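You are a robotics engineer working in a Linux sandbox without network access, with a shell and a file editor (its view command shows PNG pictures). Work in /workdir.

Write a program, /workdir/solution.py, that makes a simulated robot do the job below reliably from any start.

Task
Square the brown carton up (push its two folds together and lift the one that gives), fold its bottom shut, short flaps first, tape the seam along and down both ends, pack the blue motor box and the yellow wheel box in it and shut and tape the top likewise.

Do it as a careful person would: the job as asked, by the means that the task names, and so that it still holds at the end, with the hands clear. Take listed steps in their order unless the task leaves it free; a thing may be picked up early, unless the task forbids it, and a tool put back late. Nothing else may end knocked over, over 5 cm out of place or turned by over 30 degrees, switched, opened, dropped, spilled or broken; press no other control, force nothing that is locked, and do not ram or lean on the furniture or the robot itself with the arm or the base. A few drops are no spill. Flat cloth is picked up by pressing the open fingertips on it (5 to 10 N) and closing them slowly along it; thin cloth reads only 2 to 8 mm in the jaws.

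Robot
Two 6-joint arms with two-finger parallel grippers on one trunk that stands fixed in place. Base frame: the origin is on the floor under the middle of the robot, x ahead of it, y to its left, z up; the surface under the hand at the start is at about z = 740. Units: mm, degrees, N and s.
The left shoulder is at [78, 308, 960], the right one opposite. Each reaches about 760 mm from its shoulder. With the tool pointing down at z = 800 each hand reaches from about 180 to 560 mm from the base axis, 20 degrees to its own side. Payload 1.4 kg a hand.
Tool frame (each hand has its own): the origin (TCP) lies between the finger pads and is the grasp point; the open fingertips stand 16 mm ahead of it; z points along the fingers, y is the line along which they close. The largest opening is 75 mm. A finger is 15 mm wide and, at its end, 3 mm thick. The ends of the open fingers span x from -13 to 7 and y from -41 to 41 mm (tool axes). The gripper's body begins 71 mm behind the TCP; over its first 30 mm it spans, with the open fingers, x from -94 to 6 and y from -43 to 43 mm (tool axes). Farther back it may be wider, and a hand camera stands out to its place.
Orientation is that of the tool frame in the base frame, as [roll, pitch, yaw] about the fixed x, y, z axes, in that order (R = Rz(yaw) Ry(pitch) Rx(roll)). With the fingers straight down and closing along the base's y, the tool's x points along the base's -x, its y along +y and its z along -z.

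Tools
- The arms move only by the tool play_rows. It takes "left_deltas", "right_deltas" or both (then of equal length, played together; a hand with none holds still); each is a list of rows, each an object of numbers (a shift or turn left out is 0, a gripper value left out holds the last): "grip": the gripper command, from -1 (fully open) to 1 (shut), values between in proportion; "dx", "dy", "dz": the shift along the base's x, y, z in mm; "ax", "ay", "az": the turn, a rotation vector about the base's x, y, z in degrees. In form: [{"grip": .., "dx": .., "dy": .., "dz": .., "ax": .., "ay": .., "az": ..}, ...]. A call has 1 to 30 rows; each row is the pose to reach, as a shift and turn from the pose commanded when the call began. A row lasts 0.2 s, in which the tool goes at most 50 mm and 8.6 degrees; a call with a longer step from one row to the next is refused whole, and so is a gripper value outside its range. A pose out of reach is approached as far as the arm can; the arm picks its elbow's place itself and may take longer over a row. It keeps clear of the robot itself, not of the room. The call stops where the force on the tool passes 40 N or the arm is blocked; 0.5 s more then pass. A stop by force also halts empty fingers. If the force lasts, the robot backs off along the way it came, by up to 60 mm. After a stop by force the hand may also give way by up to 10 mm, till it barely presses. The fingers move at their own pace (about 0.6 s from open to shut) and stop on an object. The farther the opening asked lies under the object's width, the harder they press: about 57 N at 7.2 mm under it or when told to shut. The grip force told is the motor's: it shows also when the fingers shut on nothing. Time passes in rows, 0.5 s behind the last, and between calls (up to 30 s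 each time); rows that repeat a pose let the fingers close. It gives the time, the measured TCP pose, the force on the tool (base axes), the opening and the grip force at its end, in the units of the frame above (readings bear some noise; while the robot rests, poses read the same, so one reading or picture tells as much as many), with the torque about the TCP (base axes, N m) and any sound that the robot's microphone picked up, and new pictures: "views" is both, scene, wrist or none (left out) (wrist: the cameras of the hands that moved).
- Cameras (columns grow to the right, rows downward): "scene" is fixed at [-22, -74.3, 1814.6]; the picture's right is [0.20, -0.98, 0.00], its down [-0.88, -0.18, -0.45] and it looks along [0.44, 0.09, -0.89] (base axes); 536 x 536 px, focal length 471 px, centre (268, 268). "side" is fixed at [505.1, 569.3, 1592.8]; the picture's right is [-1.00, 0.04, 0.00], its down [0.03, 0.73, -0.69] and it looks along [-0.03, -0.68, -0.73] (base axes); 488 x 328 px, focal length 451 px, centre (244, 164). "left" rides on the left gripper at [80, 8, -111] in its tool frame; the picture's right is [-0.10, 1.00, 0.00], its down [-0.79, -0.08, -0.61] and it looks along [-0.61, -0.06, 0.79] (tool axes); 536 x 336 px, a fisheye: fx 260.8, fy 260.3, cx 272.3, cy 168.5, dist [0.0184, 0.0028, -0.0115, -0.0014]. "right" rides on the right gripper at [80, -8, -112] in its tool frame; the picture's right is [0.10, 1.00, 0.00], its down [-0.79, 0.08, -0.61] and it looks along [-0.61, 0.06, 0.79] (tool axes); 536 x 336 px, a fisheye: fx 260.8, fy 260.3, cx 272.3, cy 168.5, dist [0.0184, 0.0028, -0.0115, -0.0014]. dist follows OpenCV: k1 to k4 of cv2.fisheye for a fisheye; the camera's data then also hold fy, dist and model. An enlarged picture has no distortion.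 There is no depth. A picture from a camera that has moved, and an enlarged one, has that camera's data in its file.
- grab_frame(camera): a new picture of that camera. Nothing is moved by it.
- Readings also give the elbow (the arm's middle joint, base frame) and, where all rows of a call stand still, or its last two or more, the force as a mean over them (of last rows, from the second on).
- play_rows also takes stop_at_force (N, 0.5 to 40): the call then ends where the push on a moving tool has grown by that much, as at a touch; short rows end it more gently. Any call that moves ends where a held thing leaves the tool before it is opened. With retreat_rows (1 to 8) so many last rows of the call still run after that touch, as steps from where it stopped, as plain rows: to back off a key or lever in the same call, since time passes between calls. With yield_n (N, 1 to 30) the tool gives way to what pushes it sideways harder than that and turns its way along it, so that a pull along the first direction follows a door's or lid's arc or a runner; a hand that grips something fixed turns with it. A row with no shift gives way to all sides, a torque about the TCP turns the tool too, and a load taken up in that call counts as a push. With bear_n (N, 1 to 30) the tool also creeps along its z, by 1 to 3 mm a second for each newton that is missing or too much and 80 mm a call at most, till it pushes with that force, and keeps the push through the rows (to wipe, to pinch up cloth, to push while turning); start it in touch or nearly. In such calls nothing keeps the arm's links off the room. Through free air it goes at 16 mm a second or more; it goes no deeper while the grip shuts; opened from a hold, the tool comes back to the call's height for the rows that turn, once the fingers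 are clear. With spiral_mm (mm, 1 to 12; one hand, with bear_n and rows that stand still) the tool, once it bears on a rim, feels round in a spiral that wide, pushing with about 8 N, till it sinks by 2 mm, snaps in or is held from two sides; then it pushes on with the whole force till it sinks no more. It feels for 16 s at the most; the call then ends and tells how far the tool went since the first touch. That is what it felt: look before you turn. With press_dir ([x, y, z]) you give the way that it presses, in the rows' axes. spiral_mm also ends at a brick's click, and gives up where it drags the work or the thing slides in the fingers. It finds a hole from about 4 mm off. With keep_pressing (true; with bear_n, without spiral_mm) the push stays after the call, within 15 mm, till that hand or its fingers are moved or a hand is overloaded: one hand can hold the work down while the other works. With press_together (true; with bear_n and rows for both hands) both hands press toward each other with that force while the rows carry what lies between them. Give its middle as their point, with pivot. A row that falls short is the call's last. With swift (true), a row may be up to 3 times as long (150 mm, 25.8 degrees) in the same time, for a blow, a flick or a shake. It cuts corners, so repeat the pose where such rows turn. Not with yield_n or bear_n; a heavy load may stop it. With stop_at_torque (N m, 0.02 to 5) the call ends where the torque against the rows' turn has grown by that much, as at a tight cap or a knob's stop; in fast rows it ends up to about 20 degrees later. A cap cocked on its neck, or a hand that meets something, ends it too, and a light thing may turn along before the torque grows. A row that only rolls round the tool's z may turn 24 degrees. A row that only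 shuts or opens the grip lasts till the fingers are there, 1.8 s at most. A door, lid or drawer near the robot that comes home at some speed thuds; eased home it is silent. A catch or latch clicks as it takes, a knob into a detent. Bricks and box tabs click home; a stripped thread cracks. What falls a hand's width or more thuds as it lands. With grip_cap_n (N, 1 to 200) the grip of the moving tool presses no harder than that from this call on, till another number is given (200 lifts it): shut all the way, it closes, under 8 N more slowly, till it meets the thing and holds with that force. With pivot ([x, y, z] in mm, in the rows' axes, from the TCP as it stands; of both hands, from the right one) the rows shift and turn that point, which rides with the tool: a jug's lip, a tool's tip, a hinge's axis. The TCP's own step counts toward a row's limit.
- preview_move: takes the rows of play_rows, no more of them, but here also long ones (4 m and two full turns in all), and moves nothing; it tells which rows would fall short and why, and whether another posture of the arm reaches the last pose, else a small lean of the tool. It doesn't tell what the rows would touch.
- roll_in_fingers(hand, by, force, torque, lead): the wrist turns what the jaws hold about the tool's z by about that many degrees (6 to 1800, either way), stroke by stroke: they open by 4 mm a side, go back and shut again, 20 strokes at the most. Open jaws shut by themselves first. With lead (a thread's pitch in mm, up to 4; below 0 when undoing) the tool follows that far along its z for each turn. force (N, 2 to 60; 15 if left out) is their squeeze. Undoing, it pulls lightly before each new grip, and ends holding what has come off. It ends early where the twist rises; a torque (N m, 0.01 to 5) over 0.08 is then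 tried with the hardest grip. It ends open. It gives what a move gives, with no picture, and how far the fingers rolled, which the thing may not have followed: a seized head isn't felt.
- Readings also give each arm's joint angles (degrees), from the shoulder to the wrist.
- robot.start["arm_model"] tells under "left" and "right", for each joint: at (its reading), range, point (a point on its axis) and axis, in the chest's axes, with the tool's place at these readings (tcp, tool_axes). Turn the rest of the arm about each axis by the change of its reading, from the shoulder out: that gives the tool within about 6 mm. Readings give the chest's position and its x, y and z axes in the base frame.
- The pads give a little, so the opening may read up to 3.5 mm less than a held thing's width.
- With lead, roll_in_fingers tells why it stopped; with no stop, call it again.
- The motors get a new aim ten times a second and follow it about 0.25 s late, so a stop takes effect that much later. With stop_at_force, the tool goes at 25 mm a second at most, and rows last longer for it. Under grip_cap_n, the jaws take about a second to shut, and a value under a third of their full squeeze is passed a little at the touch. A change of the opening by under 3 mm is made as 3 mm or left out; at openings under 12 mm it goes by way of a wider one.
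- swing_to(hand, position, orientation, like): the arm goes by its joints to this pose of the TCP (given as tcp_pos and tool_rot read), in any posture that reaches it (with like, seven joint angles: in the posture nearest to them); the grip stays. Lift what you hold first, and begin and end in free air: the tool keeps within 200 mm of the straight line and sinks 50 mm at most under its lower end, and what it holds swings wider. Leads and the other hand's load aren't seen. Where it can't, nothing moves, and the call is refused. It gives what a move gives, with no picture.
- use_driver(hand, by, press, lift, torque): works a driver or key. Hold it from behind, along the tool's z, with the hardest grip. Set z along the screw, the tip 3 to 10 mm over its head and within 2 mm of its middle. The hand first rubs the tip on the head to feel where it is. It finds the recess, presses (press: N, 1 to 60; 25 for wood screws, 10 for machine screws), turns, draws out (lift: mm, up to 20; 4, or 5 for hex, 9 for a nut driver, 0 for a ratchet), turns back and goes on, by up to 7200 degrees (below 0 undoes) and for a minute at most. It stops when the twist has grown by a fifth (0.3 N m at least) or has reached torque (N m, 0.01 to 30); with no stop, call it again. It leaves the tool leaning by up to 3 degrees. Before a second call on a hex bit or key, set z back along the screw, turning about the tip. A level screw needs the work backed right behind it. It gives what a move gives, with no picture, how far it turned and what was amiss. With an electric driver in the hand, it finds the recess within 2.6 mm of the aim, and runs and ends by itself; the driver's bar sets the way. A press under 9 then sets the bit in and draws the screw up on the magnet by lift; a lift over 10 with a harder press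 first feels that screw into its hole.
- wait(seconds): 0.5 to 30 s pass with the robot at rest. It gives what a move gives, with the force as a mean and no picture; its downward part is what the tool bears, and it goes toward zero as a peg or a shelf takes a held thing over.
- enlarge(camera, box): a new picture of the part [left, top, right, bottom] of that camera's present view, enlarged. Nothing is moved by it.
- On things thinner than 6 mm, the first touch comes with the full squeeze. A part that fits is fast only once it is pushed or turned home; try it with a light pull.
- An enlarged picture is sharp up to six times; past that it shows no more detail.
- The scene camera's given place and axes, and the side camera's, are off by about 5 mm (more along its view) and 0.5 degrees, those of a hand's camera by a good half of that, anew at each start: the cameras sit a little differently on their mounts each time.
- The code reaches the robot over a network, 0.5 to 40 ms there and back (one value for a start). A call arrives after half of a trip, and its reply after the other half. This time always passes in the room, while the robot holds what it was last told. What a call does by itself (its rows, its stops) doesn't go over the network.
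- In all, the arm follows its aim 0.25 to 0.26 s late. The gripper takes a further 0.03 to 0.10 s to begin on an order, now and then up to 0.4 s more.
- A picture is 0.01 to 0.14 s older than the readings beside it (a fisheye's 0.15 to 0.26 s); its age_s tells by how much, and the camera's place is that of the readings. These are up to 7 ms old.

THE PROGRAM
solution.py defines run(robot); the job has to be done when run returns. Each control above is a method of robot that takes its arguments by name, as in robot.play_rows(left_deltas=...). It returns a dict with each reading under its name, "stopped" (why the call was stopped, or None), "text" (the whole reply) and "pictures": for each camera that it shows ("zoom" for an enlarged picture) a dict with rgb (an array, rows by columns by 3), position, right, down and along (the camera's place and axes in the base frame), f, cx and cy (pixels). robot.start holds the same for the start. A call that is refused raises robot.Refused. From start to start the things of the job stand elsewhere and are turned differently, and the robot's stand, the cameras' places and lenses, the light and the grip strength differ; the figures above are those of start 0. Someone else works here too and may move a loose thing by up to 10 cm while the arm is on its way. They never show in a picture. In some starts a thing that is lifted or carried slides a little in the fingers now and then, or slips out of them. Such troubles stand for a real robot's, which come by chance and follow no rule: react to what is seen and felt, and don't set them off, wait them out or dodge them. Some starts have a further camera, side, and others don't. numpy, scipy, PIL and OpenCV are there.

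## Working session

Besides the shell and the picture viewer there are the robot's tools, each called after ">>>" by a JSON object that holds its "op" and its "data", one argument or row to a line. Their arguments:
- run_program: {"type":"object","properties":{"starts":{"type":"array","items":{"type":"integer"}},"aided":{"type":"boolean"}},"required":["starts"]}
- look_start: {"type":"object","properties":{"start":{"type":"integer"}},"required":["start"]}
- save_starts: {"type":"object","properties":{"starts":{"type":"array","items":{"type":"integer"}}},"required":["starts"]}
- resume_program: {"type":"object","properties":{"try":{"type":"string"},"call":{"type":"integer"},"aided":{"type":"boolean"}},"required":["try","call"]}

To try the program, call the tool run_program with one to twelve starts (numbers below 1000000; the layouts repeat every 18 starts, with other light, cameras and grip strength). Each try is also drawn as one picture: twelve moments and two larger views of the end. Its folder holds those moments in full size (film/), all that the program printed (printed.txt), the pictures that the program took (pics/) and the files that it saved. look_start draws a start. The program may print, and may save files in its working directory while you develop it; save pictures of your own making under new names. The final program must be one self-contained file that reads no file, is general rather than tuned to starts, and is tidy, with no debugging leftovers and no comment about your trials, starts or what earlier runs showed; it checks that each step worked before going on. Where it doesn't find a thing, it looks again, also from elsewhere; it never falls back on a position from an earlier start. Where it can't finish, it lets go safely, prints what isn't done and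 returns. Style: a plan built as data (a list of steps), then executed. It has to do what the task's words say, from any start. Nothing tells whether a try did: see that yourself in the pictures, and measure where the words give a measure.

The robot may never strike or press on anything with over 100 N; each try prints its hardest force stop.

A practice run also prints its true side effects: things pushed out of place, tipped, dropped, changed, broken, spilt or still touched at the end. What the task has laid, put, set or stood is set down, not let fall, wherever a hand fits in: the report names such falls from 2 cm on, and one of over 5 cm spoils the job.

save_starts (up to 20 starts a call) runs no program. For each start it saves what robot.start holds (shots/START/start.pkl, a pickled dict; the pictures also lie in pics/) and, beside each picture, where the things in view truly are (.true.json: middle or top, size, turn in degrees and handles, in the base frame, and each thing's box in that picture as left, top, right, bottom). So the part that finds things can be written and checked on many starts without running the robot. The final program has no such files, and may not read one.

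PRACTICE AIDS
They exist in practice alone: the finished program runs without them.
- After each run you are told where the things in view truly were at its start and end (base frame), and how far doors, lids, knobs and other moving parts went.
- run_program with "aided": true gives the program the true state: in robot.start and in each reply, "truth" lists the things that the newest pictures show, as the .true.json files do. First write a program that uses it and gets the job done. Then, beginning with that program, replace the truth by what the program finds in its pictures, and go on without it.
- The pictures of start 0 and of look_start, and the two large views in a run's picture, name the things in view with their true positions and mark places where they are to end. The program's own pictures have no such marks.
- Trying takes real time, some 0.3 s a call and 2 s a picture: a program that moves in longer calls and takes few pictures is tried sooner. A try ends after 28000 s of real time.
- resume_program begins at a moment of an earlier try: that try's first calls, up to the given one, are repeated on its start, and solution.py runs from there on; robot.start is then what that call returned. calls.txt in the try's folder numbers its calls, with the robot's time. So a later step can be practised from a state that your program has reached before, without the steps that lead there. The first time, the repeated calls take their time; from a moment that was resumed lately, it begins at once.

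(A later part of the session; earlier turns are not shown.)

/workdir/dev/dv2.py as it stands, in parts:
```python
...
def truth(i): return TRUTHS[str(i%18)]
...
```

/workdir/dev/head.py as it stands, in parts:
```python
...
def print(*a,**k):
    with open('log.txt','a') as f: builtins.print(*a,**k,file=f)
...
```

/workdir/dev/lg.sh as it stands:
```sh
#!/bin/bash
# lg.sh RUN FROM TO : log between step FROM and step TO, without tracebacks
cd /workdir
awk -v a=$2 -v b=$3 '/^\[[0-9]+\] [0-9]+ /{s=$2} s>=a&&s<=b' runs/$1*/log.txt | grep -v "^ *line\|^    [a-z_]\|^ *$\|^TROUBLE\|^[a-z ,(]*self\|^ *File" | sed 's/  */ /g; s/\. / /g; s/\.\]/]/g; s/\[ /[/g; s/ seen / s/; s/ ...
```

```bash
cd /workdir && sed -n 288,473p src/70_job.py
```

```text
        self.packer = min(SIDE, key=cost)
        self.upright = squarely(packing_place(room, self.bench, self.work, self.packer), 'top')
        self.packings = {name: packing_grips(room, self.upright, self.packer, box, k == 0)
                         for k, (name, box) in enumerate(self.boxes.items())}

    def patches(self):
        """The patches of table that the work still takes."""
        patches = work_patches(self.work, self.upright)
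        if isinstance(self.carton, Sleeve):
            parked = gun_place(self.room(self.gun, *self.boxes.values()), self.bench, self.work, self.gun, self.hold)
            patches += [elbow_room(self.opening)] + [solid for pose in between(self.carton, self.opening)
                                                     + between(self.gun, parked) for solid in pose.bulk()]
        return patches

    def packable(self, name):
        box = self.boxes[name]
        return best_packing(self.room(box), box, self.packings[name]) is not None

    def clear_boxes(self):
        """Moves the boxes, nearest first, till each is out of the way and can be packed from where it is."""
        self.needed = self.patches()
        for name in sorted(self.boxes, key=lambda name: radius(self.packer, self.boxes[name].centre)):
            for moves in range(5):
                if self.packable(name) and not in_the_way(self.boxes[name], self.needed):
                    break
                if moves == 4:
                    raise Trouble(f'found no good place for the {name}')
                self.hop(name)

    def hop(self, name):
        def plan(box):
            return best_hop(self.room(box), self.bench, self.carton, box, self.needed, self.packer, self.packings[name])

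        _, grip, goal = self.take_box(name, plan, self.fetch)
        self.log('hop', name, tuple(grip), goal.centre[:2], round(goal.yaw))  #dev
        lay = grasp_stroke(self.room(), goal, grip).q
        self.loads[grip.hand] = self.loads[grip.hand]._replace(down=lay[:1:-1], out=lay[1::-1])
        self.set_down(grip.hand)
        self.boxes[name] = self.spot(name, goal, grip.hand)
        self.withdraw([grip.hand])

    def take_box(self, name, plan, shift):
        """Picks a box up by the plan that is made for it, whose second part is the hold. While there is no
        such plan, the box is shifted."""
        for _ in range(7):
            box = self.boxes[name]
            chosen = plan(box)
            if chosen is None:
                shift(name)
                continue
            grip = chosen[1]
            self.withdraw([OTHER[grip.hand]])
            self.start({grip.hand: grasp_stroke(self.room(box), box, grip)})
            self.boxes[name] = seen = self.spot(name, box, grip.hand)
            if same_place(seen, box, 25, 12):
                break
        else:
            raise Trouble(f'the {name} cannot be grasped')
        grasp = {grip.hand: grasp_stroke(self.room(seen), seen, grip)}
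        self.travel({grip.hand: grasp[grip.hand].q[0]}, least=-60)
        self.play(grasp, 1, 3, rest=1)
        self.hands.jaws([grip.hand], 0, grip_cap_n=25)
        if abs(self.hands.width(grip.hand) - seen.lengths[1]) > 12:
            raise Trouble(f'the {name} is not between the fingers')
        q = grasp[grip.hand].q
        self.loads[grip.hand] = Load(seen, grip.load(seen), q[:1:-1], q[1::-1], WIDEST)
        self.play(grasp, 3)
        self.st('lifted', [grip.hand])  #dev
        self.check_hold(grip.hand, name, 35)
        return chosen

    def check_hold(self, hand, name, least):
        if self.hands.width(hand) < least:
            raise Trouble(f'the {name} slipped out of the fingers')

    def fetch(self, name):
        """Brings a box that lies too far and too much across for the jaws a little nearer, or turns it."""
        for seen in (False, True):
            box = self.boxes[name]
            strokes, goal = fetch_strokes(self.room(box) + self.carton.bulk() * isinstance(self.carton, Carton), box)
            hand, = strokes
            self.withdraw([OTHER[hand]])
            self.start(strokes)
            if seen:
                self.log('fetch', name, hand, strokes[hand].widths[0], goal.centre[:2], round(goal.yaw))  #dev
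                self.act(strokes, 7)
            self.boxes[name] = self.spot(name, goal if seen else box, hand)

    # ---- from the flat carton to a standing one

    def slide(self):
        """Slides the flat carton to where both hands reach its folds."""
        hands = self.hands
        for moves in range(9):
            if same_place(self.inspect(), self.opening, 22 + 2.5 * moves, 4 + 0.6 * moves):
                return
            strokes = self.approach(lambda: slide_strokes(self.room(), self.bench, self.carton, self.opening))
            self.carton, self.maybe = self.opening, [self.opening._replace(yaw=self.carton.yaw), self.carton]
            self.play(strokes, 1, 2)
            last = len(next(iter(strokes.values())).q) - 2
            trims = {hand: 0 * UP for hand in strokes}
            for k in [2, *range(2, last + 1), last, last]:
                hands.follow({hand: moved(hand, s.q[k], trims[hand]) for hand, s in strokes.items()}, 8, rest=2)
                behind = {hand: (s.at[k] - hands.place(hand, s.point)) * FLAT for hand, s in strokes.items()}
                trims = {hand: trims[hand] + 0.7 * behind[hand] + 0.7 * (hands.lag(hand)[2] - 4.5) * UP for hand in strokes}
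                self.st('slide %s' % [round(size(b)) for b in behind.values()], strokes)  #dev
                if max(map(size, behind.values())) > 25:
                    break
            hands.relax(strokes)
            hands.follow({hand: moved(hand, hands.q(hand), 50 * UP) for hand in strokes})
        raise Trouble('the flat carton does not slide')

    def square_up(self):
        """Pushes the two folds together, lifts the right one and carries it over till the carton stays square."""
        for height, force in ((9.3, 22), (8, 23), (6.8, 23), (10.5, 24), (5.8, 24)):
            if abs(self.carton.angle - 90) < 15:
                return
            if self.carton.angle < 5:
                self.slide()
            strokes = self.approach(lambda: {'left': anvil_stroke(self.room(), self.carton, force),
                                             'right': raise_stroke(self.room(), self.carton, force)})
            self.maybe = [self.carton._replace(angle=90)]
            self.play(strokes, 1, 4, pace=6, rest=2)
            lift = strokes['right'] if self.carton.angle > 5 else self.break_open(strokes, height)
            if lift:
                self.carry_over(strokes['left'], lift)
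            else:
                self.hands.relax(SIDE)
                self.play(strokes, 0, 1)
            self.inspect()
        if abs(self.carton.angle - 90) >= 15:
            raise Trouble('the carton does not stay square')

    def break_open(self, strokes, height):
        """Feels for the right fold at a height over the table, and pushes and lifts it against the left hand.
        Gives the right hand's stroke as it fits the fold, or None if it missed that."""
        hands, along = self.hands, self.carton.along
        anvil, lift = strokes['left'], strokes['right']
        self.st('table')  #dev
        wanted = hands.place('right', PAD_EDGE)[2] + height
        trim = 0 * UP
        for _ in range(16):
            hands.follow({'right': moved('right', lift.q[4], trim)}, 6, rest=2)
            tip = hands.place('right', PAD_EDGE)
            if -dot(hands.lag('right'), along) > 10:
                break
            trim = trim + 5 * along + 0.8 * (wanted - tip[2]) * UP
        else:
            return None
        self.log('h %.1f after %d' % (tip[2] - wanted + height, _))  #dev
        lift = lift._replace(q=moved('right', lift.q, along * dot(tip - lift.at[5], along) + UP * (wanted - TABLE - 11)))
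        hands.follow({'left': anvil.q[4:8], 'right': lift.q[5:9]}, 6, rest=2)
        span = dot(hands.place('left', anvil.point) - hands.place('right', PAD_EDGE), along)
        self.log('span', round(span, 1)); self.st('push'); self.peek(force=True)  #dev
        return lift if span > 350 else None

    def carry_over(self, anvil, lift):
        """The right hand takes the raised fold round its arc, yields where it presses too hard on the wall,
        and holds it there till the creases have set."""
        hands, along = self.hands, self.carton.along
        angles = [angle for angle, _, _ in RAISING if angle >= self.carton.angle]
        arc = lift.q[-3 - len(angles):-3]
        hands.follow({'left': anvil.q[8], 'right': arc[0]}, 8)
        relief = 0.0
        for angle, q in zip(angles[1:], arc[1:]):
            hands.follow({'right': moved('right', q, relief * UP)}, 8, rest=1)
            relief += max(dot(hands.lag('right'), mix(-along, UP, angle)) - 4, 0)
            if angle == 102:
                hands.follow({'left': anvil.q[9:]})
        self.st('over relief %.0f' % relief); self.peek()  #dev
        hands.wait(10)
        hands.follow({'right': moved('right', lift.q[-3:], relief * UP)}, 12)
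        self.carton, self.maybe = self.carton._replace(angle=92), []

    def swing(self, plan, goal):
        """Pinches the carton between two finger tips and lifts it, so that it swings round."""
        strokes = self.approach(lambda: plan(self.room(), self.carton, goal))
        self.carton, self.maybe = goal, [self.carton] * (goal.end == 'bottom')
        self.play(strokes, 1, 4, pace=6, rest=2)
        self.st('pinched')  #dev
        self.play(strokes, 4, 7, pace=7, rest=4)
        self.st('hanging'); self.peek(force=True)  #dev
        self.play(strokes, 7, -2, pace=6, rest=2)
        self.play(strokes, -2)
        if self.inspect().end != goal.end:
            raise Trouble('the carton did not swing round')
```

```bash
cd /workdir && bash dev/lg.sh 084_start104 9 13 150 | tail -n +62 | head -90; cat dev/dv2.py | head -70
```

```text
 beside margin 24
 [662] steady |l p[468 -25 933] e[41 -30 59] F[-0 1 19] w75 |r p[29 -593 836] e[-6 1 -6] F[-0 -1 -5] w22 {'snap': 1}
 [665] far wall |l p[468 -25 933] e[41 -31 59] F[-0 -1 18] w75 |r p[638 -149 1062] e[21 -17 -3] F[2 -3 -4] w22 {'rip': 1}
 climb 0 1 -3 41
 climb 3 1 -4 44
 climb 6 2 -4 47
 climb 9 2 -4 49
 climb 12 7 -1 58
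 climb 15 56 -4 63
 [674] lid |l p[468 -25 932] e[41 -31 59] F[-0 1 16] w75 |r p[507 -50 1126] e[7 1 20] F[3 -0 5] w22 {'rip': 5}
 [677] beside |l p[528 25 930] e[15 -14 46] F[-0 -0 18] w0 |r p[506 -50 1126] e[7 1 20] F[2 -0 4] w22 {'rip': 5}
 [680] near wall |l p[528 25 929] e[15 -13 46] F[-1 -1 18] w0 |r p[286 113 1008] e[-13 14 -8] F[-6 3 1] w22 {'rip': 14}
 [682] cut 0 |l p[528 25 929] e[15 -13 46] F[-0 -0 18] w0 |r p[296 104 1049] e[-6 -1 -17] F[1 -1 -5] w22 {'snap': 1}
 [693] tape gun [91 -595] -16 s0.94 h0.92 ERR [4 -3] 1.1
 [698] carton [501 -51] 143 ['bottom', 90, 90, 0] s0.98 h0.94 ERR [3 4] -0.9 w 87/87 T 0/-/0/- t90
 long [[90, 95], [90, 95]]
 tape at 704
 tape [56 57 59 58 60 61 60 60 64 65 36 35]
[704] 10 turn the carton over t=1376
 shove_strokes
 [720] carton [482 -36] 144 ['bottom', 90, 90, 0] s0.98 h0.94 ERR [3 4] -0.3 w 87/87 T 0/-/0/7 t90
 couple_strokes
 [738] carton [492 -36] 83 ['bottom', 90, 90, 0] s0.98 h0.94 ERR [3 3] -1.4 w 87/87 T 0/0/0/- t90
 carry_strokes
 margins {'l': (-2, 116), 'r': (3, 36)}
 [755] carton [474 -53] 83 ['bottom', 90, 90, 0] s0.98 h0.93 ERR [4 4] 0.4 w 87/87 T 0/0/0/- t90
 margins {'l': (1, 118), 'r': (5, 175)}
 [766] pinched |l p[474 89 839] e[7 7 0] F[-0 8 2] w0 |r p[440 -188 840] e[2 -4 -1] F[-4 -10 3] w0 
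 [768] hanging |l p[480 79 929] e[-0 7 -1] F[-1 7 1] w0 |r p[444 -198 929] e[3 -4 -5] F[1 -6 -1] w0 
 x8 [460 -58] 83 w 87/87 T 0/0/0/6 t93
 [777] carton [449 -59] 83 ['top', 0, 0, 0] s0.98 h0.94 ERR [4 4] 0.4 w 87/87 T 0/0/0/6 t90
 sunk 36
[792] 11 pack the blue motor box t=1550
 [797] blue motor box [-47 -743] -109 s0.93 h0.87 ERR [1 -14] 1.5 <<<
 [800] blue motor box [-49 -739] -107 s0.92 h0.88 ERR [-1 -10] 3.1 <<<
 [804] lifted |r p[-52 -738 850] e[-3 1 -3] F[0 0 -4] w52 
 pack blue motor box ('right', 180, -8, 0, 0, 0)
 [807] down |r p[460 -45 783] e[-3 1 -1] F[1 1 0] w52 
 [814] in blue motor box [506 -56] 79 s0.54 h0.90 ERR [4 4] 0.9 <<<
 [819] carton [450 -58] 83 ['top', 0, 0, 0] s0.98 h0.92 ERR [5 5] 0.6 w 87/87 T 0/0/0/6 t90
[819] 12 pack the yellow wheel box t=1615
 [823] yellow wheel box [-172 -617] 55 s0.94 h0.87 ERR [-4 -13] 0.8 <<<
 [827] lifted |r p[-175 -617 842] e[-3 0 -3] F[2 2 -1] w48 
 pack yellow wheel box ('right', 0, -8, 0, 0, 0)
 [830] down |r p[435 -41 776] e[-3 1 -1] F[-4 -3 1] w48 
 [834] in yellow wheel box [434 -36] 44 s0.48 h0.90 ERR [-2 16] -38.9 <<<
 [839] carton [450 -59] 84 ['top', 0, 0, 0] s0.98 h0.91 ERR [3 4] 0.7 w 87/87 T 0/0/0/6 t90
[839] 13 fold the short top flaps t=1664
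 flap_strokes
 [862] carton [466 -50] 83 ['top', 0, 0, 0] s0.98 h0.91 ERR [4 4] 0.9 w 87/87 T 0/0/0/6 t90
 margins {'l': (11, 4), 'r': (2, 27)}
 [875] half |l p[456 56 901] e[11 40 -9] F[-4 18 8] w41 |r p[429 -146 899] e[-6 -36 -13] F[-6 -17 8] w40 
Could not fold the short top flaps: the short flaps are stuck.
 [875] now |l p[456 56 901] e[11 40 -9] F[-4 18 8] w41 |r p[429 -146 899] e[-6 -36 -13] F[-6 -17 8] w40 
 x9 [476 -48] 82 w 87/87 T 2/2/0/6 t90
 [887] carton [466 -44] 81 ['top', 0, 0, 0] s0.98 h0.90 ERR [4 5] 0.5 w 87/87 T 1/1/0/6 t90
 margins {'l': (11, 4), 'r': (2, 27)}
 [900] half |l p[459 61 902] e[14 37 -8] F[-2 16 8] w41 |r p[427 -141 899] e[-7 -38 -13] F[2 -16 10] w41 
Could not fold the short top flaps: the short flaps are stuck.
 [900] now |l p[459 61 902] e[14 37 -8] F[-2 16 8] w41 |r p[427 -141 899] e[-7 -38 -13] F[2 -16 10] w41 
 x10 [476 -44] 81 w 87/87 T 2/2/0/6 t90
 [912] carton [468 -39] 81 ['top', 0, 0, 0] s0.97 h0.90 ERR [4 5] 1.0 w 87/87 T 1/1/0/6 t90
 margins {'l': (10, 4), 'r': (2, 27)}
 [925] half |l p[461 65 903] e[13 38 -7] F[-3 18 9] w41 |r p[428 -135 897] e[-7 -37 -16] F[-7 -16 8] w40 
Could not fold the short top flaps: the short flaps are stuck.
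 [925] now |l p[461 65 903] e[13 38 -7] F[-3 18 9] w41 |r p[428 -135 897] e[-7 -37 -16] F[-7 -16 8] w40 
 x11 [478 -38] 79 w 87/87 T 2/2/0/6 t90
 [937] carton [468 -34] 79 ['top', 0, 0, 0] s0.97 h0.90 ERR [4 5] 0.4 w 87/87 T 1/1/0/6 t90
 margins {'l': (10, 5), 'r': (2, 28)}
 [950] half |l p[464 69 903] e[14 38 -6] F[-4 16 6] w40 |r p[424 -131 898] e[-8 -39 -14] F[-7 -18 9] w40 
Could not fold the short top flaps: the short flaps are stuck.
 [950] now |l p[464 69 903] e[14 38 -6] F[-4 16 6] w40 |r p[424 -131 898] e[-8 -39 -14] F[-7 -18 9] w40 
 x12 [478 -35] 79 w 87/87 T 2/2/0/6 t90
 [962] carton [469 -31] 79 ['top', 0, 0, 0] s0.97 h0.90 ERR [4 5] 1.0 w 87/87 T 1/1/0/6 t90
 flap_strokes
 [985] carton [466 -48] 83 ['top', 0, 0, 0] s0.98 h0.91 ERR [4 4] 0.7 w 87/87 T 0/0/0/6 t90
 margins {'l': (11, 4), 'r': (2, 27)}
 [998] half |l p[457 55 903] e[11 37 -8] F[-3 17 8] w41 |r p[429 -147 898] e[-6 -39 -14] F[-4 -18 10] w40 
Could not fold the short top flaps: the short flaps are stuck.
 [998] now |l p[457 55 903] e[11 37 -8] F[-3 17 8] w41 |r p[429 -147 898] e[-6 -39 -14] F[-4 -18 10] w40 
 x13 [476 -48] 82 w 87/87 T 2/2/0/6 t90
 [1010] carton [466 -46] 82 ['top', 0, 0, 0] s0.98 h0.90 ERR [4 4] 1.5 w 87/87 T 1/1/0/6 t90
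 margins {'l': (11, 4), 'r': (2, 27)}
 [1023] half |l p[457 59 903] e[11 38 -8] F[-2 17 8] w40 |r p[429 -143 898] e[-6 -38 -14] F[-4 -18 10] w40 
Could not fold the short top flaps: the short flaps are stuck.
 [1023] now |l p[457 59 903] e[11 38 -8] F[-2 17 8] w40 |r p[429 -143 898] e[-6 -38 -14] F[-4 -18 10] w40 
 x14 [476 -46] 81 w 87/87 T 2/2/0/6 t90
 [1035] carton [467 -43] 81 ['top', 0, 0, 0] s0.97 h0.90 ERR [4 5] 0.3 w 87/87 T 1/1/0/6 t90
 margins {'l': (11, 4), 'r': (2, 27)}
 [1048] half |l p[460 62 901] e[13 38 -9] F[0 15 9] w41 |r p[428 -139 899] e[-6 -37 -13] F[-3 -18 9] w41 
import sys,pickle,json,glob,os,time
for _f in sorted(glob.glob('/workdir/src/*.py')): exec(compile(open(_f).read(),_f,'exec'))
from PIL import Image
_s=open('/workdir/dev/dv.py').read(); exec(_s[_s.index('from PIL'):])
exec(open('/workdir/dev/cam.py').read().replace('project(','proj('))
TRUTHS=json.load(open('/workdir/dev/truths.json'))
def truth(i): return TRUTHS[str(i%18)]
def layout(i):
    T=truth(i); ins=T['brown carton inside']; yaw=ins['yaw']%180
    for n,off in (('brown carton',0),('brown carton left wall',-35),('brown carton back wall',170),('brown carton right wall',205)):
        if n in T: c=vec(*T[n]['centre'][:2],0)+heading(yaw)*off; break
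    B={7:(740,-3,-87.5),9:(729,0,-90),17:(705,20,-90)}.get(i%18) or (*T['leaflet']['centre'][:2],T['leaflet']['yaw'])
    inward=heading(B[2]+90); board=Board(vec(B[0],B[1],0)-96*inward,B[2]+180); bench=Bench(board.at(0,-100)*FLAT,board.yaw,board)
    g=T['red tape gun']; gun=Gun(vec(*g['centre'][:2],0),g['yaw'])
    boxes={k:BOXES[k]._replace(centre=vec(*T[k]['centre'][:2],0),yaw=T[k]['yaw']) for k in BOXES}
    return bench,Sleeve(c,yaw,2),gun,boxes

np.set_printoptions(precision=1,suppress=True,linewidth=170)
def screens_of(r):
    S=[corners(TRUNK[0]._replace(half=TRUNK[0].half+12))]+[corners(s) for s in TRUNK[2:]]
    for h in SIDE:
        R=Rotation.from_euler('xyz',r[h+'_tool_rot'],degrees=True).as_matrix()
        S+=arm_parts(h,joints(h,np.array(r[h+'_tcp_pos']),R)[0],r[h+'_width'])
    return S
def shot(i,cam='scene'):
    s=start(i); return Picture(s['pictures'][cam],screens_of(s))
def outl(im,cam,parts,col=(0,255,0)):
    for p in parts: cv2.polylines(im,[cv2.convexHull((np.clip(project(cam,p),-5000,5000)*16).astype(np.int32))],True,col,1,cv2.LINE_AA,4)
    return im
def runpics(d):
    """[(call, path, camera, truth dict, readings)] for pictures of a dev run"""
    L=[json.loads(l) for l in open(d+'/truth.jsonl')]; L=[l for l in L if l[0]>L[0][0] or len(l[1])==1]
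    F=[f for f in sorted(glob.glob(d+'/pics/*.png')) if not os.path.basename(f).startswith('000')]
    out=[]
    for l,f in zip(L,F):
        assert l[1][0] in f,(l[:2],f)
        out.append((l[0],f,l[1][0],{t['name']:t for t in l[2]},{h+k:v for h in SIDE for k,v in zip(('_tcp_pos','_tool_rot','_width'),l[3][h])}))
    return out
def wristpic(f,i,width=75):
    cam=loadpic(f); h='left' if 'left' in f else 'right'; s=start(i); c0=s['pictures'][h]
    M=lambda c:np.column_stack([c['right'],c['down'],c['along']])
    R0=Rotation.from_euler('xyz',s[h+'_tool_rot'],degrees=True).as_matrix()
    R=M(cam)@M(c0).T@R0; tcp=cam['position']-R@(R0.T@(c0['position']-np.array(s[h+'_tcp_pos'])))
    return Picture(cam,arm_parts(h,joints(h,tcp,R)[0],width)),tcp,R
from scipy.optimize import least_squares
def camM(c): return np.column_stack([c['right'],c['down'],c['along']])
def movecam(c,x):
    M=turn(x[3:6])@camM(c); return {**c,'position':c['position']+x[:3],'right':M[:,0],'down':M[:,1],'along':M[:,2]}
def truecam(c,things):
    obs=[]
    for t in things:
        if 'box' not in t or 'size' not in t or 'centre' not in t or t.get('tilt') or 'carton' in t['name']: continue
        P=corners(block(vec(*t['centre']),t['yaw'],*t['size']))
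        d=unit(P-c['position'])@c['along']
        if d.min()>0.25: obs.append((P,vec(*t['box']),t['name']))
    def res(x):
        cc=movecam(c,x); r=[]
        for P,b,n in obs:
            px=project(cc,P)+0.5; r+=list(np.r_[px.min(0),px.max(0)]-b)
        return np.r_[r,x[:3]/20,x[3:]/5]
    if len(obs)<2: return None
    s=least_squares(res,np.zeros(6),loss='soft_l1'); cov=np.linalg.inv(s.jac.T@s.jac)*0.25
    return s.x,np.sqrt(np.diag(cov)),s.fun[:-6],[o[2] for o in obs]
OFFSETS.update({h:np.zeros(6) for h in SIDE})
def _dec(x):
    if isinstance(x,list): return [_dec(v) for v in x]
    if not isinstance(x,dict): return x
    if 'NT' in x: return globals()[x['NT']](*_dec(x['v']))
    if 'A' in x: return np.array(x['A'])
    if 'D' in x: return {k:_dec(v) for k,v in x['D']}
```

```bash
cd /workdir && cat src/60_strokes.py
```

```text
# ------------------------------------------------------------------------------------------ strokes
# Each function plans one manipulation for the things as they stand, and moves nothing.

def leaning(hand, at, z):
    """A tool orientation with the camera turned towards the arm's mount, or down."""
    return axes(z, unit((MOUNT[hand] - at) * FLAT) - 0.8 * UP)


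def outward(hand, at):
    return unit((at - MOUNT[hand]) * FLAT)


def square_yaw(at):
    """The yaw at which the two ends of the carton are equally well within reach."""
    return bearing(outward('left', at) + outward('right', at)) + 88


def squarely(at, end):
    return Carton(at, square_yaw(at), end)


def total(strokes):
    return sum(stroke.cost for stroke in strokes.values())


def tightest(strokes):
    return min(stroke.margin for stroke in strokes.values())


def between(start, goal, least=2):
    """The poses of a thing on its way over the table."""
    count = max(least, 2 + int(max(abs(goal.yaw - start.yaw) / 15, size(goal.centre - start.centre) / 60)))
    return [start._replace(centre=start.centre * (1 - u) + goal.centre * u, yaw=start.yaw * (1 - u) + goal.yaw * u)
            for u in np.linspace(0, 1, count)]


def skirting(room, bench, flat, goal):
    """The poses of the flat carton on a way that bends round what stands on the table."""
    poses = between(flat, goal, 3 if same_place(flat, goal, 50, 12) else 5)

    def bent(shift):
        return [pose._replace(centre=pose.centre + shift * sin(phase))
                for pose, phase in zip(poses, np.linspace(0, 180, len(poses)))]

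    def cost(shift):
        return 0.02 * dot(shift, shift) + sum(shortfall(distance(outline(pose.bulk()), room).min(), 28)
                                              + 0.3 * over(70, bench.margin(pose.at(-HALF_WIDE))) for pose in bent(shift))

    return bent(min(lattice(0 * UP, 90, 15), key=cost))


def grasp_stroke(room, box, grip):
    """The open jaws come down over a box, and rise with it. Played backwards it sets the box down."""
    tcp, R = grip.pose(box)
    return aim(grip.hand, [Station(tcp - R[:, 2] * back + UP * rise, R, width=WIDEST, solids=box.bulk())
                           for back, rise in ((45, 40), (30, 8), (0, 0), (0, 15), (0, 75))], room, 0 * UP)


def tug_stroke(room, box, grip):
    """The jaws take a far box by its near end, however crooked, turn its length towards the arm and draw it
    nearer. Gives the stroke and the box as it then lies."""
    out = outward(grip.hand, box.centre)
    goal = box._replace(centre=box.centre - 45 * out, yaw=box.yaw - np.clip(wrap(box.yaw - bearing(out), 180), -30, 30))
    stations = []
    for pose, back, rise, width in ((box, 45, 40, WIDEST), (box, 30, 8, WIDEST), (box, 0, 0, WIDEST), (box, 0, 3, 0),
                                    (goal, 0, 3, 0), (goal, 30, 8, WIDEST), (goal, 45, 50, WIDEST)):
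        tcp, R = grip.pose(pose)
        stations.append(Station(tcp - R[:, 2] * back + UP * rise, R, width=width, solids=pose.bulk() if width else ()))
    return aim(grip.hand, stations, room, 0 * UP), goal


def nudge_stroke(room, box, hand):
    """Shut finger tips push a far box at one end of its near side, which turns its length towards the arm.
    Gives the stroke and the box as it then lies."""
    skew = wrap(box.yaw - bearing(box.centre - MOUNT[hand]), 180)
    box = box._replace(yaw=bearing(box.centre - MOUNT[hand]) + skew)
    way, pivot = np.sign(skew), box.centre - 40 * box.along
    poses = [box._replace(centre=pivot + 40 * heading(yaw), yaw=yaw) for yaw in box.yaw - way * np.linspace(0, 24, 4)]
    stations = []
    for pose, gap, rise in ((box, 40, 50), (box, 15, 0), *((pose, 0, 0) for pose in poses), (poses[-1], 25, 40)):
        at = pose.at(box.lengths[0] / 2 - 9, -way * (box.lengths[1] / 2 + 4 + gap), 24 + rise)
        R = leaning(hand, at, mix(-UP, outward(hand, at), 45))
        stations.append(Station(at, R, way * pose.across * (gap == 0), 0, pose.bulk()))
    return aim(hand, stations, room, lean=(30, 30, 110)), poses[-1]


def fetch_strokes(room, box):
    """For a box that cannot be lifted where it lies: a tug, or else a nudge. Also gives the box as it then lies."""
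    grips = [Grip(hand, flip, pitch, -24 * np.sign(pitch), twist, roll) for hand in SIDE for flip in (0, 180)
             for pitch in (-63, -54, -45, -30, 30, 45, 54, 63) for twist in (-28, -14, 0, 14, 28) for roll in (-20, 0, 20)]
    tugs = [(grip.cost, grip.hand, *tug_stroke(room, box, grip)) for grip in grips]
    options = [tug for tug in tugs if tug[2].margin > 4] or [(0, hand, *nudge_stroke(room, box, hand)) for hand in SIDE]
    _, hand, stroke, goal = min(options, key=lambda option: option[0] + option[2].cost)
    return {hand: stroke}, goal


def pack_stroke(room, carton, box, grip, first):
    """Sets a box down beside the carton's middle line; the first one is then pushed to the wall."""
    opening = box.lengths[1] + 10
    moves = [(12 if first else -14, rise, opening) for rise in (205, 150, 100, 50, 10, -2)]
    if first:
        moves += [(12, 36, opening), (-26, 36, 0), (-26, 10, 0), (28, 10, 0), (15, 40, 0)]
    moves += [(0 if first else -14, rise, moves[-1][2]) for rise in (100, 185)]
    strokes = []
    for flip in (0, 180):
        tcp, R = grip.pose(box._replace(centre=carton.centre + 14 * carton.along, yaw=carton.yaw + flip))
        strokes.append(aim(grip.hand, [
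            Station(tcp + carton.across * side + UP * (2 * CARD + rise), R, width=width, solids=carton.shaft(),
                    loose=np.interp(rise, (50, 205), (0, 1))) for side, rise, width in moves],
            room, 0 * UP, lean=(28, 28, 0), drift=0, rounds=4))
    return min(strokes, key=lambda stroke: stroke.cost)


def press_stroke(room, hand, poses, spot, rounds):
    """Shut finger tips press on a spot of the flat carton and take it along through its poses."""
    points = [pose.at(*spot, pose.thickness(spot[0])) for pose in poses]
    moves = [(points[0] + 50 * UP, 0 * UP), (points[0] + 12 * UP, 0 * UP), (points[0], -6 * UP)] \
        + [(point, 3 * unit(point - last) - 6 * UP) for last, point in zip(points, points[1:])] \
        + [(points[-1] + 50 * UP, 0 * UP)]
    return aim(hand, [Station(at, leaning(hand, at, -UP), push) for at, push in moves], room, vec(2, 0, 16),
               lean=(14, 14, 110), rounds=rounds)


def slide_strokes(room, bench, flat, goal):
    """Two hands, well apart, shift the flat carton and turn it as far as they can; where only one reaches it,
    that one shifts it."""
    spots = [(along, across) for along in (-115, -50, 20, 85) for across in (-100, -35, 35, 100)]

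    def options(poses):
        return {hand: [(press_stroke(room, hand, poses, spot, 3), vec(*spot)) for spot in spots
                       if all(radius(hand, pose.at(*spot)) < 600 and bench.margin(pose.at(*spot)) > 15 for pose in poses)]
                for hand in SIDE}

    for share in (1, 0.65, 0.4, 0.25) if size(goal.centre - flat.centre) < 50 else (1,):
        poses = skirting(room, bench, flat, goal._replace(yaw=flat.yaw + share * (goal.yaw - flat.yaw)))
        found = options(poses)
        pairs = sorted(((left.cost + right.cost + 0.01 * over(220, size(a - b)), k, j)
                        for k, (left, a) in enumerate(found['left']) for j, (right, b) in enumerate(found['right'])
                        if size(a - b) > 140))
        for _, k, j in pairs[:6]:
            strokes = {hand: press_stroke(room, hand, poses, found[hand][i][1], 8) for hand, i in zip(SIDE, (k, j))}
            if tightest(strokes) > 2 and apart(strokes) > 15:
                return strokes
    poses = skirting(room, bench, flat, flat._replace(centre=goal.centre))
    singles = [(stroke.cost + 0.002 * dot(spot, spot), hand, spot) for hand, found in options(poses).items()
               for stroke, spot in found]
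    if not singles:
        raise Trouble('the flat carton is out of reach')
    _, hand, spot = min(singles, key=lambda single: single[0])
    return {hand: press_stroke(room, hand, poses, spot, 8)}


def anvil_stroke(room, flat, force=22):
    """The shut left fingers stand on the table and stop the left fold."""
    R = axes(mix(-UP, -flat.along, 35), -flat.across)
    moves = [(25, 60, 0, 0), (16, 22, 0, 0), (14, 4, 0, 0), (14, 3, 0, 10), (14, 3, 0.4 * force, 12),
             *3 * [(14, 3, 0.75 * force, 13)], (14, 3, 2, 8), (35, 12, 0, 0), (100, 70, 0, 0)]
    return aim('left', [Station(flat.at(HALF_LONG + gap, 0, rise), R, -push * flat.along - down * UP)
                        for gap, rise, push, down in moves], room, vec(2, 0, 14), lean=(0, 45, 20), drift=0, rounds=6)


PAD_EDGE = vec(2, -WIDEST / 2, 16)
# Angle of the short walls, how far the finger is inside the arc of the fold, force along the arc.
RAISING = [(32, 0, 4), (48, 0, 3), (64, 3, 2.5), (78, 8, 2), (90, 15, 2), (102, 22, 2), (113, 28, 1.5), (124, 30, 1.5),
           (134, 30, 2)]


def raise_stroke(room, sleeve, force=22):
    """The edge of the right hand's outer pad pushes the right fold, lifts it and carries it over. If the fold
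    is off the table already, the stroke takes it up where it is."""
    R = axes(mix(-UP, sleeve.along, 22), -sleeve.across)
    fold = sleeve.corner(-1, 1)
    moves = [(35, 60, 0, 0), (30, 20, 0, 0), (27, 5, 0, 0), (25, -8, 0, 0)]
    if sleeve.angle < 5:
        fold = fold * FLAT + TABLE * UP
        moves = [(25, 60, 0, 0), (14, 20, 0, 0), (14, 3, 0, 0), (14, 0, 0, 5), (14, 11, 0, 0), (0, 16, force / 2, 0),
                 (0, 23, force, 0), (-1, 42, force, force / 14), (-8, 76, force, force / 6)]
    stations = [Station(fold - gap * sleeve.along + rise * UP, R, push * sleeve.along - down * UP, WIDEST)
                for gap, rise, push, down in moves]
    stations += [Station(sleeve._replace(angle=angle).corner(-1, 1) - inside * UP, R, push * sleeve.along, WIDEST)
                 for angle, inside, push in RAISING if angle >= sleeve.angle]
    stations += [Station(sleeve._replace(angle=angle).corner(-1, 1) + rise * UP - gap * sleeve.along, R, width=WIDEST)
                 for angle, gap, rise in ((110, 5, -20), (92, 15, 0), (90, 30, 40))]
    return aim('right', stations, room, PAD_EDGE, lean=(0, 30, 12), drift=1, rounds=6)


def push_stroke(room, hand, poses, wall, offset):
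    """Shut finger tips push the standing carton through its poses. The wall is given by the angle from the
    carton's long axis to the way of the push, and the offset counts to the right of the wall's middle."""
    def station(pose, gap=0, rise=0):
        inward, half = heading(pose.yaw + wall), HALF_WIDE if wall % 180 else HALF_LONG
        at = pose.centre + offset * np.cross(inward, UP) - (half + CARD + 3 + gap) * inward \
            + UP * (TABLE + pose.push_height + rise)
        return Station(at, leaning(hand, at, inward + 0.7 * outward(hand, at) - UP), 0.5 * inward, 0, pose.solids())

    moves = [(poses[0], 45, 30), (poses[0], 20), *((pose,) for pose in poses), (poses[-1], 20), (poses[-1], 45, 30)]
    return aim(hand, [station(*move) for move in moves], room, lean=(50, 50, 110))


def couple_strokes(room, carton, goal):
    """Two hands push on opposite walls, off their middles, and so turn the carton."""
    way, poses = np.sign(goal.yaw - carton.yaw), between(carton, goal)
    return min(({hand: push_stroke(room, hand, poses, wall + 90 * side, way * offset) for hand, side in SIDE.items()}
                for wall, offset in ((90, 60), (90 - 90 * way, 92)) if (wall + 90) % 360 in carton.faces), key=total)


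def shoved(carton, goal):
    """The wall on which a push brings the carton nearest to a goal, and the carton after that push."""
    gain, wall = max((dot(goal.centre - carton.centre, heading(carton.yaw + wall)), wall) for wall in carton.faces)
    return wall, carton._replace(centre=carton.centre + gain * heading(carton.yaw + wall))


def shove_strokes(room, carton, goal):
    """One hand pushes on the middle of a wall, which shifts the carton towards its goal."""
    wall, goal = shoved(carton, goal)
    return min(({hand: push_stroke(room, hand, between(carton, goal), wall, 0)} for hand in SIDE), key=total)


def pinch_stroke(room, hand, way, force, askew, share, lean):
    first, last, side = way[0], way[-1], SIDE[hand]
    moves = [(first, 40, 45, 0), (first, 0, 18, 0), (first, 0, 0, 0), *((pinch, 0, 0, force) for pinch in way),
             (last, 0, 0, 0), (last, 0, 20, 0), (last, 30, 50, 0)]

    def station(pinch, rise, gap, push):
        out = side * heading(pinch.yaw)
        return Station(pinch.at + (rise - side * askew) * UP + (HALF_LONG + CARD + 2 + gap) * out,
                       axes(-out, heading(pinch.yaw + 90)), -push * out, spin=-side * share * pinch.spin)

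    return aim(hand, [station(*move) for move in moves], room, lean=(lean, lean, 120),
               drift=vec(1, 1, not last.spin), rounds=14)


def pinch_strokes(room, way, force, askew=0):
    """Shut finger tips press on the carton's end walls like an axle, take it along a way and let go. They grip
    only while they stand nearly square to the walls. Each spins as much of the way's spin as its wrist allows.
    With the left one lower and the right one higher by askew, they also press a lying carton towards square."""
    def best(hand):
        strokes = []
        for lean, share in itertools.product((12, 16), (1, 0.75, 0.45, 0) if way[-1].spin else (1,)):
            stroke = pinch_stroke(room, hand, way, force, askew, share, lean)
            strokes.append(stroke._replace(cost=stroke.cost + 100 * (1 - share) + 12 * (lean - 12)))
            if stroke.margin > 4:
                break
        return min(strokes, key=lambda stroke: stroke.cost)

    return {hand: best(hand) for hand in SIDE}


def carry_strokes(room, carton, goal):
    """Held between two finger tips, the carton slides to its goal."""
    return pinch_strokes(room, [carton.pinch, goal.pinch], 5)


def swing_strokes(room, start, end, height, spins, force, askew=0):
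    """Lifted off its middle, the carton tips over its far edge and swings round. The wrists keep pace with it,
    since the finger tips would else brake it and creep along its walls."""
    way = [pinch._replace(at=pinch.at + lift * (height - pinch.at[2]) * UP, spin=spin) for pinch, lift, spin
           in zip((start, start, start, end, end), (0, 1 / 3, 1, 1, 0), (0, *spins, spins[-1]))]
    return pinch_strokes(room, way, force, askew)


def stand_strokes(room, sleeve, goal):
    """The lying carton swings round so that its bottom end is up."""
    start = sleeve.pinch._replace(at=sleeve.pinch.at - 39 * sleeve.across)
    return swing_strokes(room, start, Pinch(goal.at(0, -8, 175), goal.yaw), 962, (22, 80, 95), 4, 2)


def flip_strokes(room, carton, goal):
    """The carton swings round so that its open top is up: from standing on that, or from lying on a side."""
    if isinstance(carton, Tumbled):
        start, end = Pinch(carton.at(0, 4, 79), carton.yaw), Pinch(goal.at(0, -10, 90), goal.yaw)
        return swing_strokes(room, start, end, 925, (18, 75, 92), 4.5)
    start, end = Pinch(carton.at(0, -15, 97), carton.yaw), Pinch(goal.at(0, 12, 93), goal.yaw)
    return swing_strokes(room, start, end, 930, (15, 100, 175), 4.5)


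def probe_stroke(room, carton, hand):
    """Shut finger tips come down over the middle of the carton, to feel whether it is open."""
    spots = [carton.at(40 * SIDE[hand], 0, height) for height in (245, 200, 165)]
    return aim(hand, [Station(at, leaning(hand, at, -UP)) for at in spots], room, lean=(30, 30, 110), drift=0, rounds=5)


def flap_strokes(room, carton, goal):
    """Each hand grips an upright short flap. Together they square the carton and carry it to its goal."""
    way = [pose._replace(skew=-0.15 * carton.skew) for pose in between(carton, goal)]
    moves = [(carton, 85, 50), (carton, 30, 50), (carton, 0, 50), (carton, 5, 0), *((pose, 5, 0) for pose in way[1:]),
             (way[-1], 0, 0), (way[-1], 30, 50), (way[-1], 85, 50)]

    def station(side, pose, rise, width):
        hinge, inward = pose.hinge('short', side)
        return Station(hinge - CARD / 2 * inward + (FLAP - 12 + rise) * UP - 15 * pose.sideways,
                       axes(mix(-UP, pose.sideways, 35), -pose.sideways), width=width,
                       solids=[pose.flap('long', end, pose.long) for end in (1, -1)])

    return {hand: aim(hand, [station(side, *move) for move in moves], room, 0 * UP, lean=(0, 35, 0), drift=0, rounds=4)
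            for hand, side in SIDE.items()}


def wing_strokes(room, carton, goal):
    """One hand grips an upright long flap, and so turns and shifts the carton however it is loaded."""
    moves = [(carton, 60, 50), (carton, 30, 50), (carton, 0, 50), *((pose, 1.5, 0) for pose in between(carton, goal)),
             (goal, 0, 0), (goal, 30, 50), (goal, 60, 50)]

    def station(side, shift, flip, pose, rise, width):
        hinge, inward = pose.hinge('long', side)
        return Station(hinge - CARD / 2 * inward + (FLAP - 14 + rise) * UP + shift * pose.along,
                       axes(mix(-UP, -flip * pose.along, 7), flip * pose.along), width=width,
                       solids=[pose.flap('short', end, pose.short) for end in (1, -1)])

    return min(({hand: aim(hand, [station(*hold, *move) for move in moves], room, 0 * UP, lean=(0, 28, 0), drift=0, rounds=4)}
                for hand in SIDE for hold in itertools.product((1, -1), (0, -45, 45), (1, -1))), key=total)


# Angle of the flap, distance from the hinge, gap, force, tilt of the tool.
SHORT_FOLD = [(0, 125, 25, 0, 25), (0, 68, 14, 0, 25), (0, 68, 0, 0, 25), (15, 68, 0, 2.5, 25), (30, 68, 0, 2.5, 25),
              (45, 66, 0, 2.5, 25), (60, 62, 0, 2.5, 25), (75, 58, 0, 3, 25), (90, 52, 0, 3, 25),
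              (107, 48, 0, 4, 20), (125, 48, 0, 5, 10), (140, 48, 0, 6, 5), (152, 48, 0, 6, 0)]
SHORT_LEAVE = [(107, 48, 0, 0, 20), (70, 55, 0, 0, 25), (25, 115, 0, 0, 25)]


def short_strokes(room, carton):
    """The edge of one pad folds each short flap in, and on past level so that it stays there.
    At the top the boxes lie under the left one, which therefore stops sooner."""
    strokes = {}
    for hand, side in SIDE.items():
        hinge, inward = carton.hinge('short', side)
        stations = []
        for k, (angle, reach, gap, force, tilt) in enumerate(SHORT_FOLD + SHORT_LEAVE):
            if carton.end == 'top' and hand == 'left' and angle > 115:
                angle, force, tilt = 115, 5, 15
            normal = mix(UP, inward, angle + 90)
            at = hinge + reach * mix(UP, inward, angle) - (CARD + gap) * normal - 18 * carton.sideways
            pitch = np.interp(at[2] - carton.rim, (0, 70), (0, 15))
            R = axes(mix(mix(-UP, inward, tilt), carton.sideways, pitch), -carton.sideways)
            shape = carton._replace(short=angle if k < len(SHORT_FOLD) else max(angle, 85))
            stations.append(Station(at, R, force * normal, 40, shape.solids()))
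        strokes[hand] = aim(hand, stations, room, vec(0, 20 * side, 16), lean=(14, 25, 25))
    return strokes


LONG_FOLD = [(0, 70, 55, 0), (0, 64, 20, 0), (0, 64, 0, 0), (8, 65, 0, 4), (20, 67, 0, 4.5), (33, 68, 0, 4.5),
             (46, 66, 0, 4.5), (60, 63, 0, 4.5), (75, 60, 0, 4.5), (91, 55, 0, 6), (91, 55, 0, 15)]
LONG_LEAVE = [(60, 60, 0, 0), (35, 80, 0, 0), (10, 100, 30, 0)]


def long_stroke(room, carton, hand, shift=0):
    """Shut finger tips fold a long flap in, and keep to their own side of the seam."""
    between = block(carton.centre + UP * (carton.rim + 330), carton.yaw, 500, 10, 500)
    hinge, inward = carton.hinge('long', SIDE[hand])
    stations = []
    for k, (angle, reach, gap, force) in enumerate(LONG_FOLD + LONG_LEAVE):
        normal = mix(UP, inward, angle + 90)
        at = hinge + reach * mix(UP, inward, angle) - (CARD + 3 + gap) * normal + shift * carton.along
        shape = carton._replace(short=90, long=angle if k < len(LONG_FOLD) else max(angle, 53))
        stations.append(Station(at, leaning(hand, at, inward + 0.5 * outward(hand, at) - UP), force * normal, 0,
                                shape.solids() + [between]))
    return aim(hand, stations, room, lean=(35, 35, 110))


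def hold_stroke(room, carton):
    """One left finger keeps its short flap down near the hinge, while the other one braces the carton
    against the push of the right hand."""
    hinge, inward = carton.hinge('short', 1)
    at = hinge + 26 * inward + (HALF_WIDE + CARD) * carton.across + UP * CARD
    moves = [(110, 70, 18, 0, 0), (35, 20, 18, 0, 0), (18, 0, 15, 0, 0), (-2, 0, 15, 8, 0)] \
        + [(-2, 0, min(gap, 15), 8, force * cos(angle)) for angle, _, gap, force in LONG_FOLD[1:]]
    return aim('left', [Station(at + UP * rise - inward * back + carton.across * gap, axes(mix(-UP, inward, 45), -UP),
                                -down * UP - brace * carton.across, 50) for rise, back, gap, down, brace in moves],
               room, vec(7, 25, 16), lean=(0, 15, 0), drift=0, rounds=4)


def steady_strokes(room, carton, hold, tape):
    """The left hand holds the long flaps down for taping: first with a finger on each flap, then,
    once the tape holds the far half, with shut fingers beside the seam and clear of the right arm's stroke."""
    def stations(moves, across, swing, pitch, width):
        R = axes(mix(-UP, -mix(carton.along, carton.across, swing), pitch), -UP)
        return [Station(carton.lid + s * carton.along + across * carton.across + rise * UP, R, -force * UP, width)
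                for s, rise, force in moves]

    point = vec(7, 0, 16)
    passing = [solid for q in tape.q[[-10, -7, -5, -2]] for solid in arm_solids('right', q, GUN_WIDTH, hold.load)]
    return (aim('left', stations([(30, 90, 0), (30, 40, 2), (30, 0, 5), (30, 0, 18), (30, 0, 3), (35, 25, 0)],
                                 0, 0, 55, WIDEST), room, point, lean=(0, 8, 0), drift=0, rounds=4),
            aim('left', stations([(30, 25, 0), (10, 0, 2), (10, 0, 18), (10, 0, 0), (20, 60, 0)],
                                 68, 45, 65, 0), room + passing, point, lean=(22, 14, 25), drift=0, rounds=5))


# The roller's way: place along the seam, height over the lid, direction of the surface (0 far wall,
# 90 lid, 180 near wall), force, attitude of the gun, pull, distance of the roller's axle.
TAPE_FAR = [(-160, -25, 0, 0, 358, 0, 12), (-144, -48, 0, 0, 360, 0, 12), (-124, -48, 0, 0, 360, 0, 12),
            (-124, -48, 0, 6.5, 361, 0, 12), (-124, -8, 0, 6.5, 359, 1, 12), (-116, -8, 30, 6.5, 355, 1, 20),
            (-70, 0, 90, 7, 346, 1, 12), (-25, 0, 90, 7, 343, 1, 12)]
TAPE_NEAR = [(40, 0, 90, 7, 328, 1, 12), (105, 0, 90, 7, 312, 1, 12), (116, 0, 90, 4, 309, 1, 12),
             (138, 0, 90, 4, 306, 1, 12), (124, -16, 180, 0, 305, 1, 12), (124, -16, 180, 5, 304, 1, 12),
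             (124, -50, 180, 5, 303, 1, 12)]
TAPE_CUT = [(124, -50, 180, 5, 322, 0, 12), (124, -50, 180, 5, 336, 0, 12), (124, -50, 180, 0, 330, 0, 12),
            (135, -50, 180, 0, 320, 0, 12), (158, -45, 180, 0, 322, 0, 12), (165, 20, 180, 0, 324, 0, 12)]


def tape_stroke(room, carton, hold):
    """The gun rolls the tape up the far wall, along the seam and down the near wall, and tilts to cut."""
    along, axle = carton.along, -carton.across
    stations = []
    for s, z, surface, force, attitude, pull, radius in TAPE_FAR + TAPE_NEAR + TAPE_CUT:
        normal, head = mix(-along, UP, surface), mix(-UP, along, attitude)
        R = np.column_stack([head, np.cross(axle, head), axle]) @ hold.tool
        stations.append(Station(carton.lid + s * along + z * UP + radius * normal, R,
                                pull * mix(UP, along, surface) - force * normal, GUN_WIDTH))
    return aim('right', stations, room, hold.in_hand(ROLLER), load=hold.load, weight=hold.weight)


def gun_stroke(room, gun, hold, held=False):
    """The right hand comes down on the gun's handle, or rises from it with the gun."""
    R = turn(UP * gun.yaw) @ hold.tool
    return aim('right', [Station(gun.place(hold.grip) + UP * rise, R, width=45) for rise in (70, 12, 0)], room, 0 * UP,
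               weight=hold.weight if held else None)


def drag_stroke(room, gun, goal):
    """The right hand takes the lying gun by the low boss of its roll, with both finger tips at one height,
    and drags it to another place."""
    path = between(gun, goal)
    moves = [(gun, 70, 50), (gun, 18, 50), (gun, -1.5, 50)] + [(pose, 1, BOSS_WIDTH) for pose in path] + [(goal, 70, 50)]
    midway = path[len(path) // 2]
    facing = bearing(MOUNT['right'] - midway.place(HUB)) - midway.yaw

    def stroke(swing, pitch):
        return aim('right', [Station(pose.place(HUB) * FLAT + UP * (BOSS + rise),
                                     axes(-UP, heading(facing + swing + pose.yaw)) @ turn(vec(0, pitch, 0)), width=width)
                             for pose, rise, width in moves], room, vec(1.5 - 0.35 * pitch, 0, 16))

    options = [(stroke(swing, pitch), 0.0003 * swing ** 2 + 0.03 * pitch ** 2)
               for swing in range(-108, 109, 27) for pitch in (0, -8, 8, -15, 15)]
    return min(options, key=lambda option: option[0].cost + option[1])[0]
```

```bash
cd /workdir && python3 - <<'E'
import json
for run in ('084_start104','079_start83'):
    L=[json.loads(l) for l in open(f'runs/{run}/truth.jsonl')]
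    last=None
    for l in L:
        for t in l[2]:
            if 'top' in t['name'] and 'long' in t['name'] or 'top flap' in t['name']:
                pass
    names=set(t['name'] for l in L for t in l[2] if 'flap' in t['name'])
    print(run,names)
    ex=[t for l in L for t in l[2] if 'flap' in t['name']][-1]; print(ex)
E
```

```text
084_start104 {'brown carton right bottom flap', 'brown carton right top flap', 'brown carton back top flap', 'brown carton front top flap', 'brown carton front bottom flap', 'brown carton left bottom flap', 'brown carton back bottom flap', 'brown carton left top flap'}
{'name': 'brown carton front top flap', 'centre': [563.0, -53.0, 886.0], 'handles': [[563.0, -53.0, 921.0]], 'moves': 'turns', 'axis': [-0.17, -0.99, 0.0], 'pivot': [563.0, -53.0, 843.0], 'now': -0.1, 'shut_open': [90.0, 0.0]}
079_start83 {'brown carton right bottom flap', 'brown carton right top flap', 'brown carton back top flap', 'brown carton front top flap', 'brown carton front bottom flap', 'brown carton left bottom flap', 'brown carton back bottom flap', 'brown carton left top flap'}
{'name': 'brown carton right top flap', 'centre': [446.0, -133.0, 882.0], 'handles': [[446.0, -132.0, 917.0]], 'moves': 'turns', 'axis': [-1.0, 0.08, 0.0], 'pivot': [446.0, -134.0, 839.0], 'now': 1.0, 'shut_open': [90.0, 0.0]}
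```

```bash
cd /workdir && cat > /tmp/fl.py <<'E'
import json,sys
for run in sys.argv[1:]:
    L=[json.loads(l) for l in open(f'/workdir/runs/{run}/truth.jsonl')]
    out=[];last={}
    for l in L:
        for t in l[2]:
            for n in ('back top','front top'):
                if n in t['name'] and 'now' in t and abs(t['now']-last.get(n,0))>0.6 and t['now']<30:
                    out.append(f"{l[0]}:{n[0]}{t['now']}"); last[n]=t['now']
    print(run,' '.join(out))
E
python3 /tmp/fl.py $(ls runs | grep '^084\|^079'); grep -i "top flap" runs/084_start104/printed.txt | head -5; ls runs/084_start104 | head -30
```

```text
079_start72 216:f0.7 230:b1.2 283:f1.4 337:f0.4 492:b-0.8
079_start74 265:b1.9 305:b1.2 318:f1.2 438:b0.3 561:b-0.6
079_start76 262:f1.2 298:f0.5 345:b1.0 453:b-2.4 453:f3.7 468:f1.3 492:b-0.1 500:b-1.9 500:f2.7 514:f1.2 537:b-0.2
079_start78 260:b0.9 313:f1.3 368:b0.3
079_start79 178:f1.3 206:f0.7 214:b0.7 253:f1.4 308:b2.0 308:f0.1 349:b1.2 558:b-0.7
079_start80 247:f1.3 277:b1.0 325:f0.5 403:f1.2 523:b0.3 541:f0.5
079_start81 275:f1.4 329:f0.5 329:b0.7 509:b-0.7
079_start82 264:f1.0 387:b0.7 568:b-0.7
079_start83 194:b-1.1 355:f1.2 379:b1.4 503:f-4.0 503:b17.5 518:f1.5 518:b4.4 547:f0.8 586:b5.5 586:f0.2 600:b6.5 669:f2.1 675:b4.8 685:f0.1 685:b5.8
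079_start84 307:f1.0 331:b1.4 394:b0.6 591:f0.3 611:b-0.7
079_start86 272:f0.7 294:f1.3 314:b0.7 380:f-2.6 380:b16.3
079_start88 224:f1.2 232:b0.7 368:b-0.0 436:f0.1 436:b1.0 561:b-0.6
084_start100 240:f1.1 289:b1.0 312:b1.9 346:b1.0 367:b0.2 423:b1.1 560:f0.2 580:b-1.0
084_start101 242:f1.2 273:b1.1 440:b0.1 522:f0.4 652:b-0.7
084_start103 163:b-1.2 194:b0.6 249:f1.1 305:b-0.2 421:f-0.0
084_start104 392:f1.3 420:b0.8 473:f0.7 473:b2.2 525:b1.5 615:b7.4 666:f-0.2 686:f0.4 742:b6.6
084_start105 208:f0.9 242:b1.2 283:b0.4 339:f1.7 339:b-0.3 511:f0.3 525:b-1.0
084_start107 174:b-1.1 205:b-0.2 260:f1.0 315:b0.4 494:b-1.5
084_start91 274:f1.5 330:b0.9 381:f0.8 533:b-0.9
084_start93 181:b1.3 195:f0.8 290:f2.2 297:b-0.8 331:f1.1 390:f0.3
084_start94 164:b-1.0 199:f1.5 205:b-0.2 229:b0.6 291:f-0.4 297:b1.9 342:f0.2 381:b1.2 775:b-0.5
084_start95 213:f0.7 227:b1.0 282:b0.3 336:f1.3 503:f0.7 537:b-1.1
084_start96 233:b0.8 294:f1.2 350:b1.5 350:f0.1 536:b-0.4
calls.txt
film
film.png
log.txt
pics
printed.txt
said.jsonl
shots.jsonl
solution.py
state.json
truth.jsonl
x01.png
x02.png
x03.png
x04.png
x05.png
x06.png
x07.png
x08.png
x09.png
x10.png
x11.png
x12.png
x13.png
x14.png
x15.png
```

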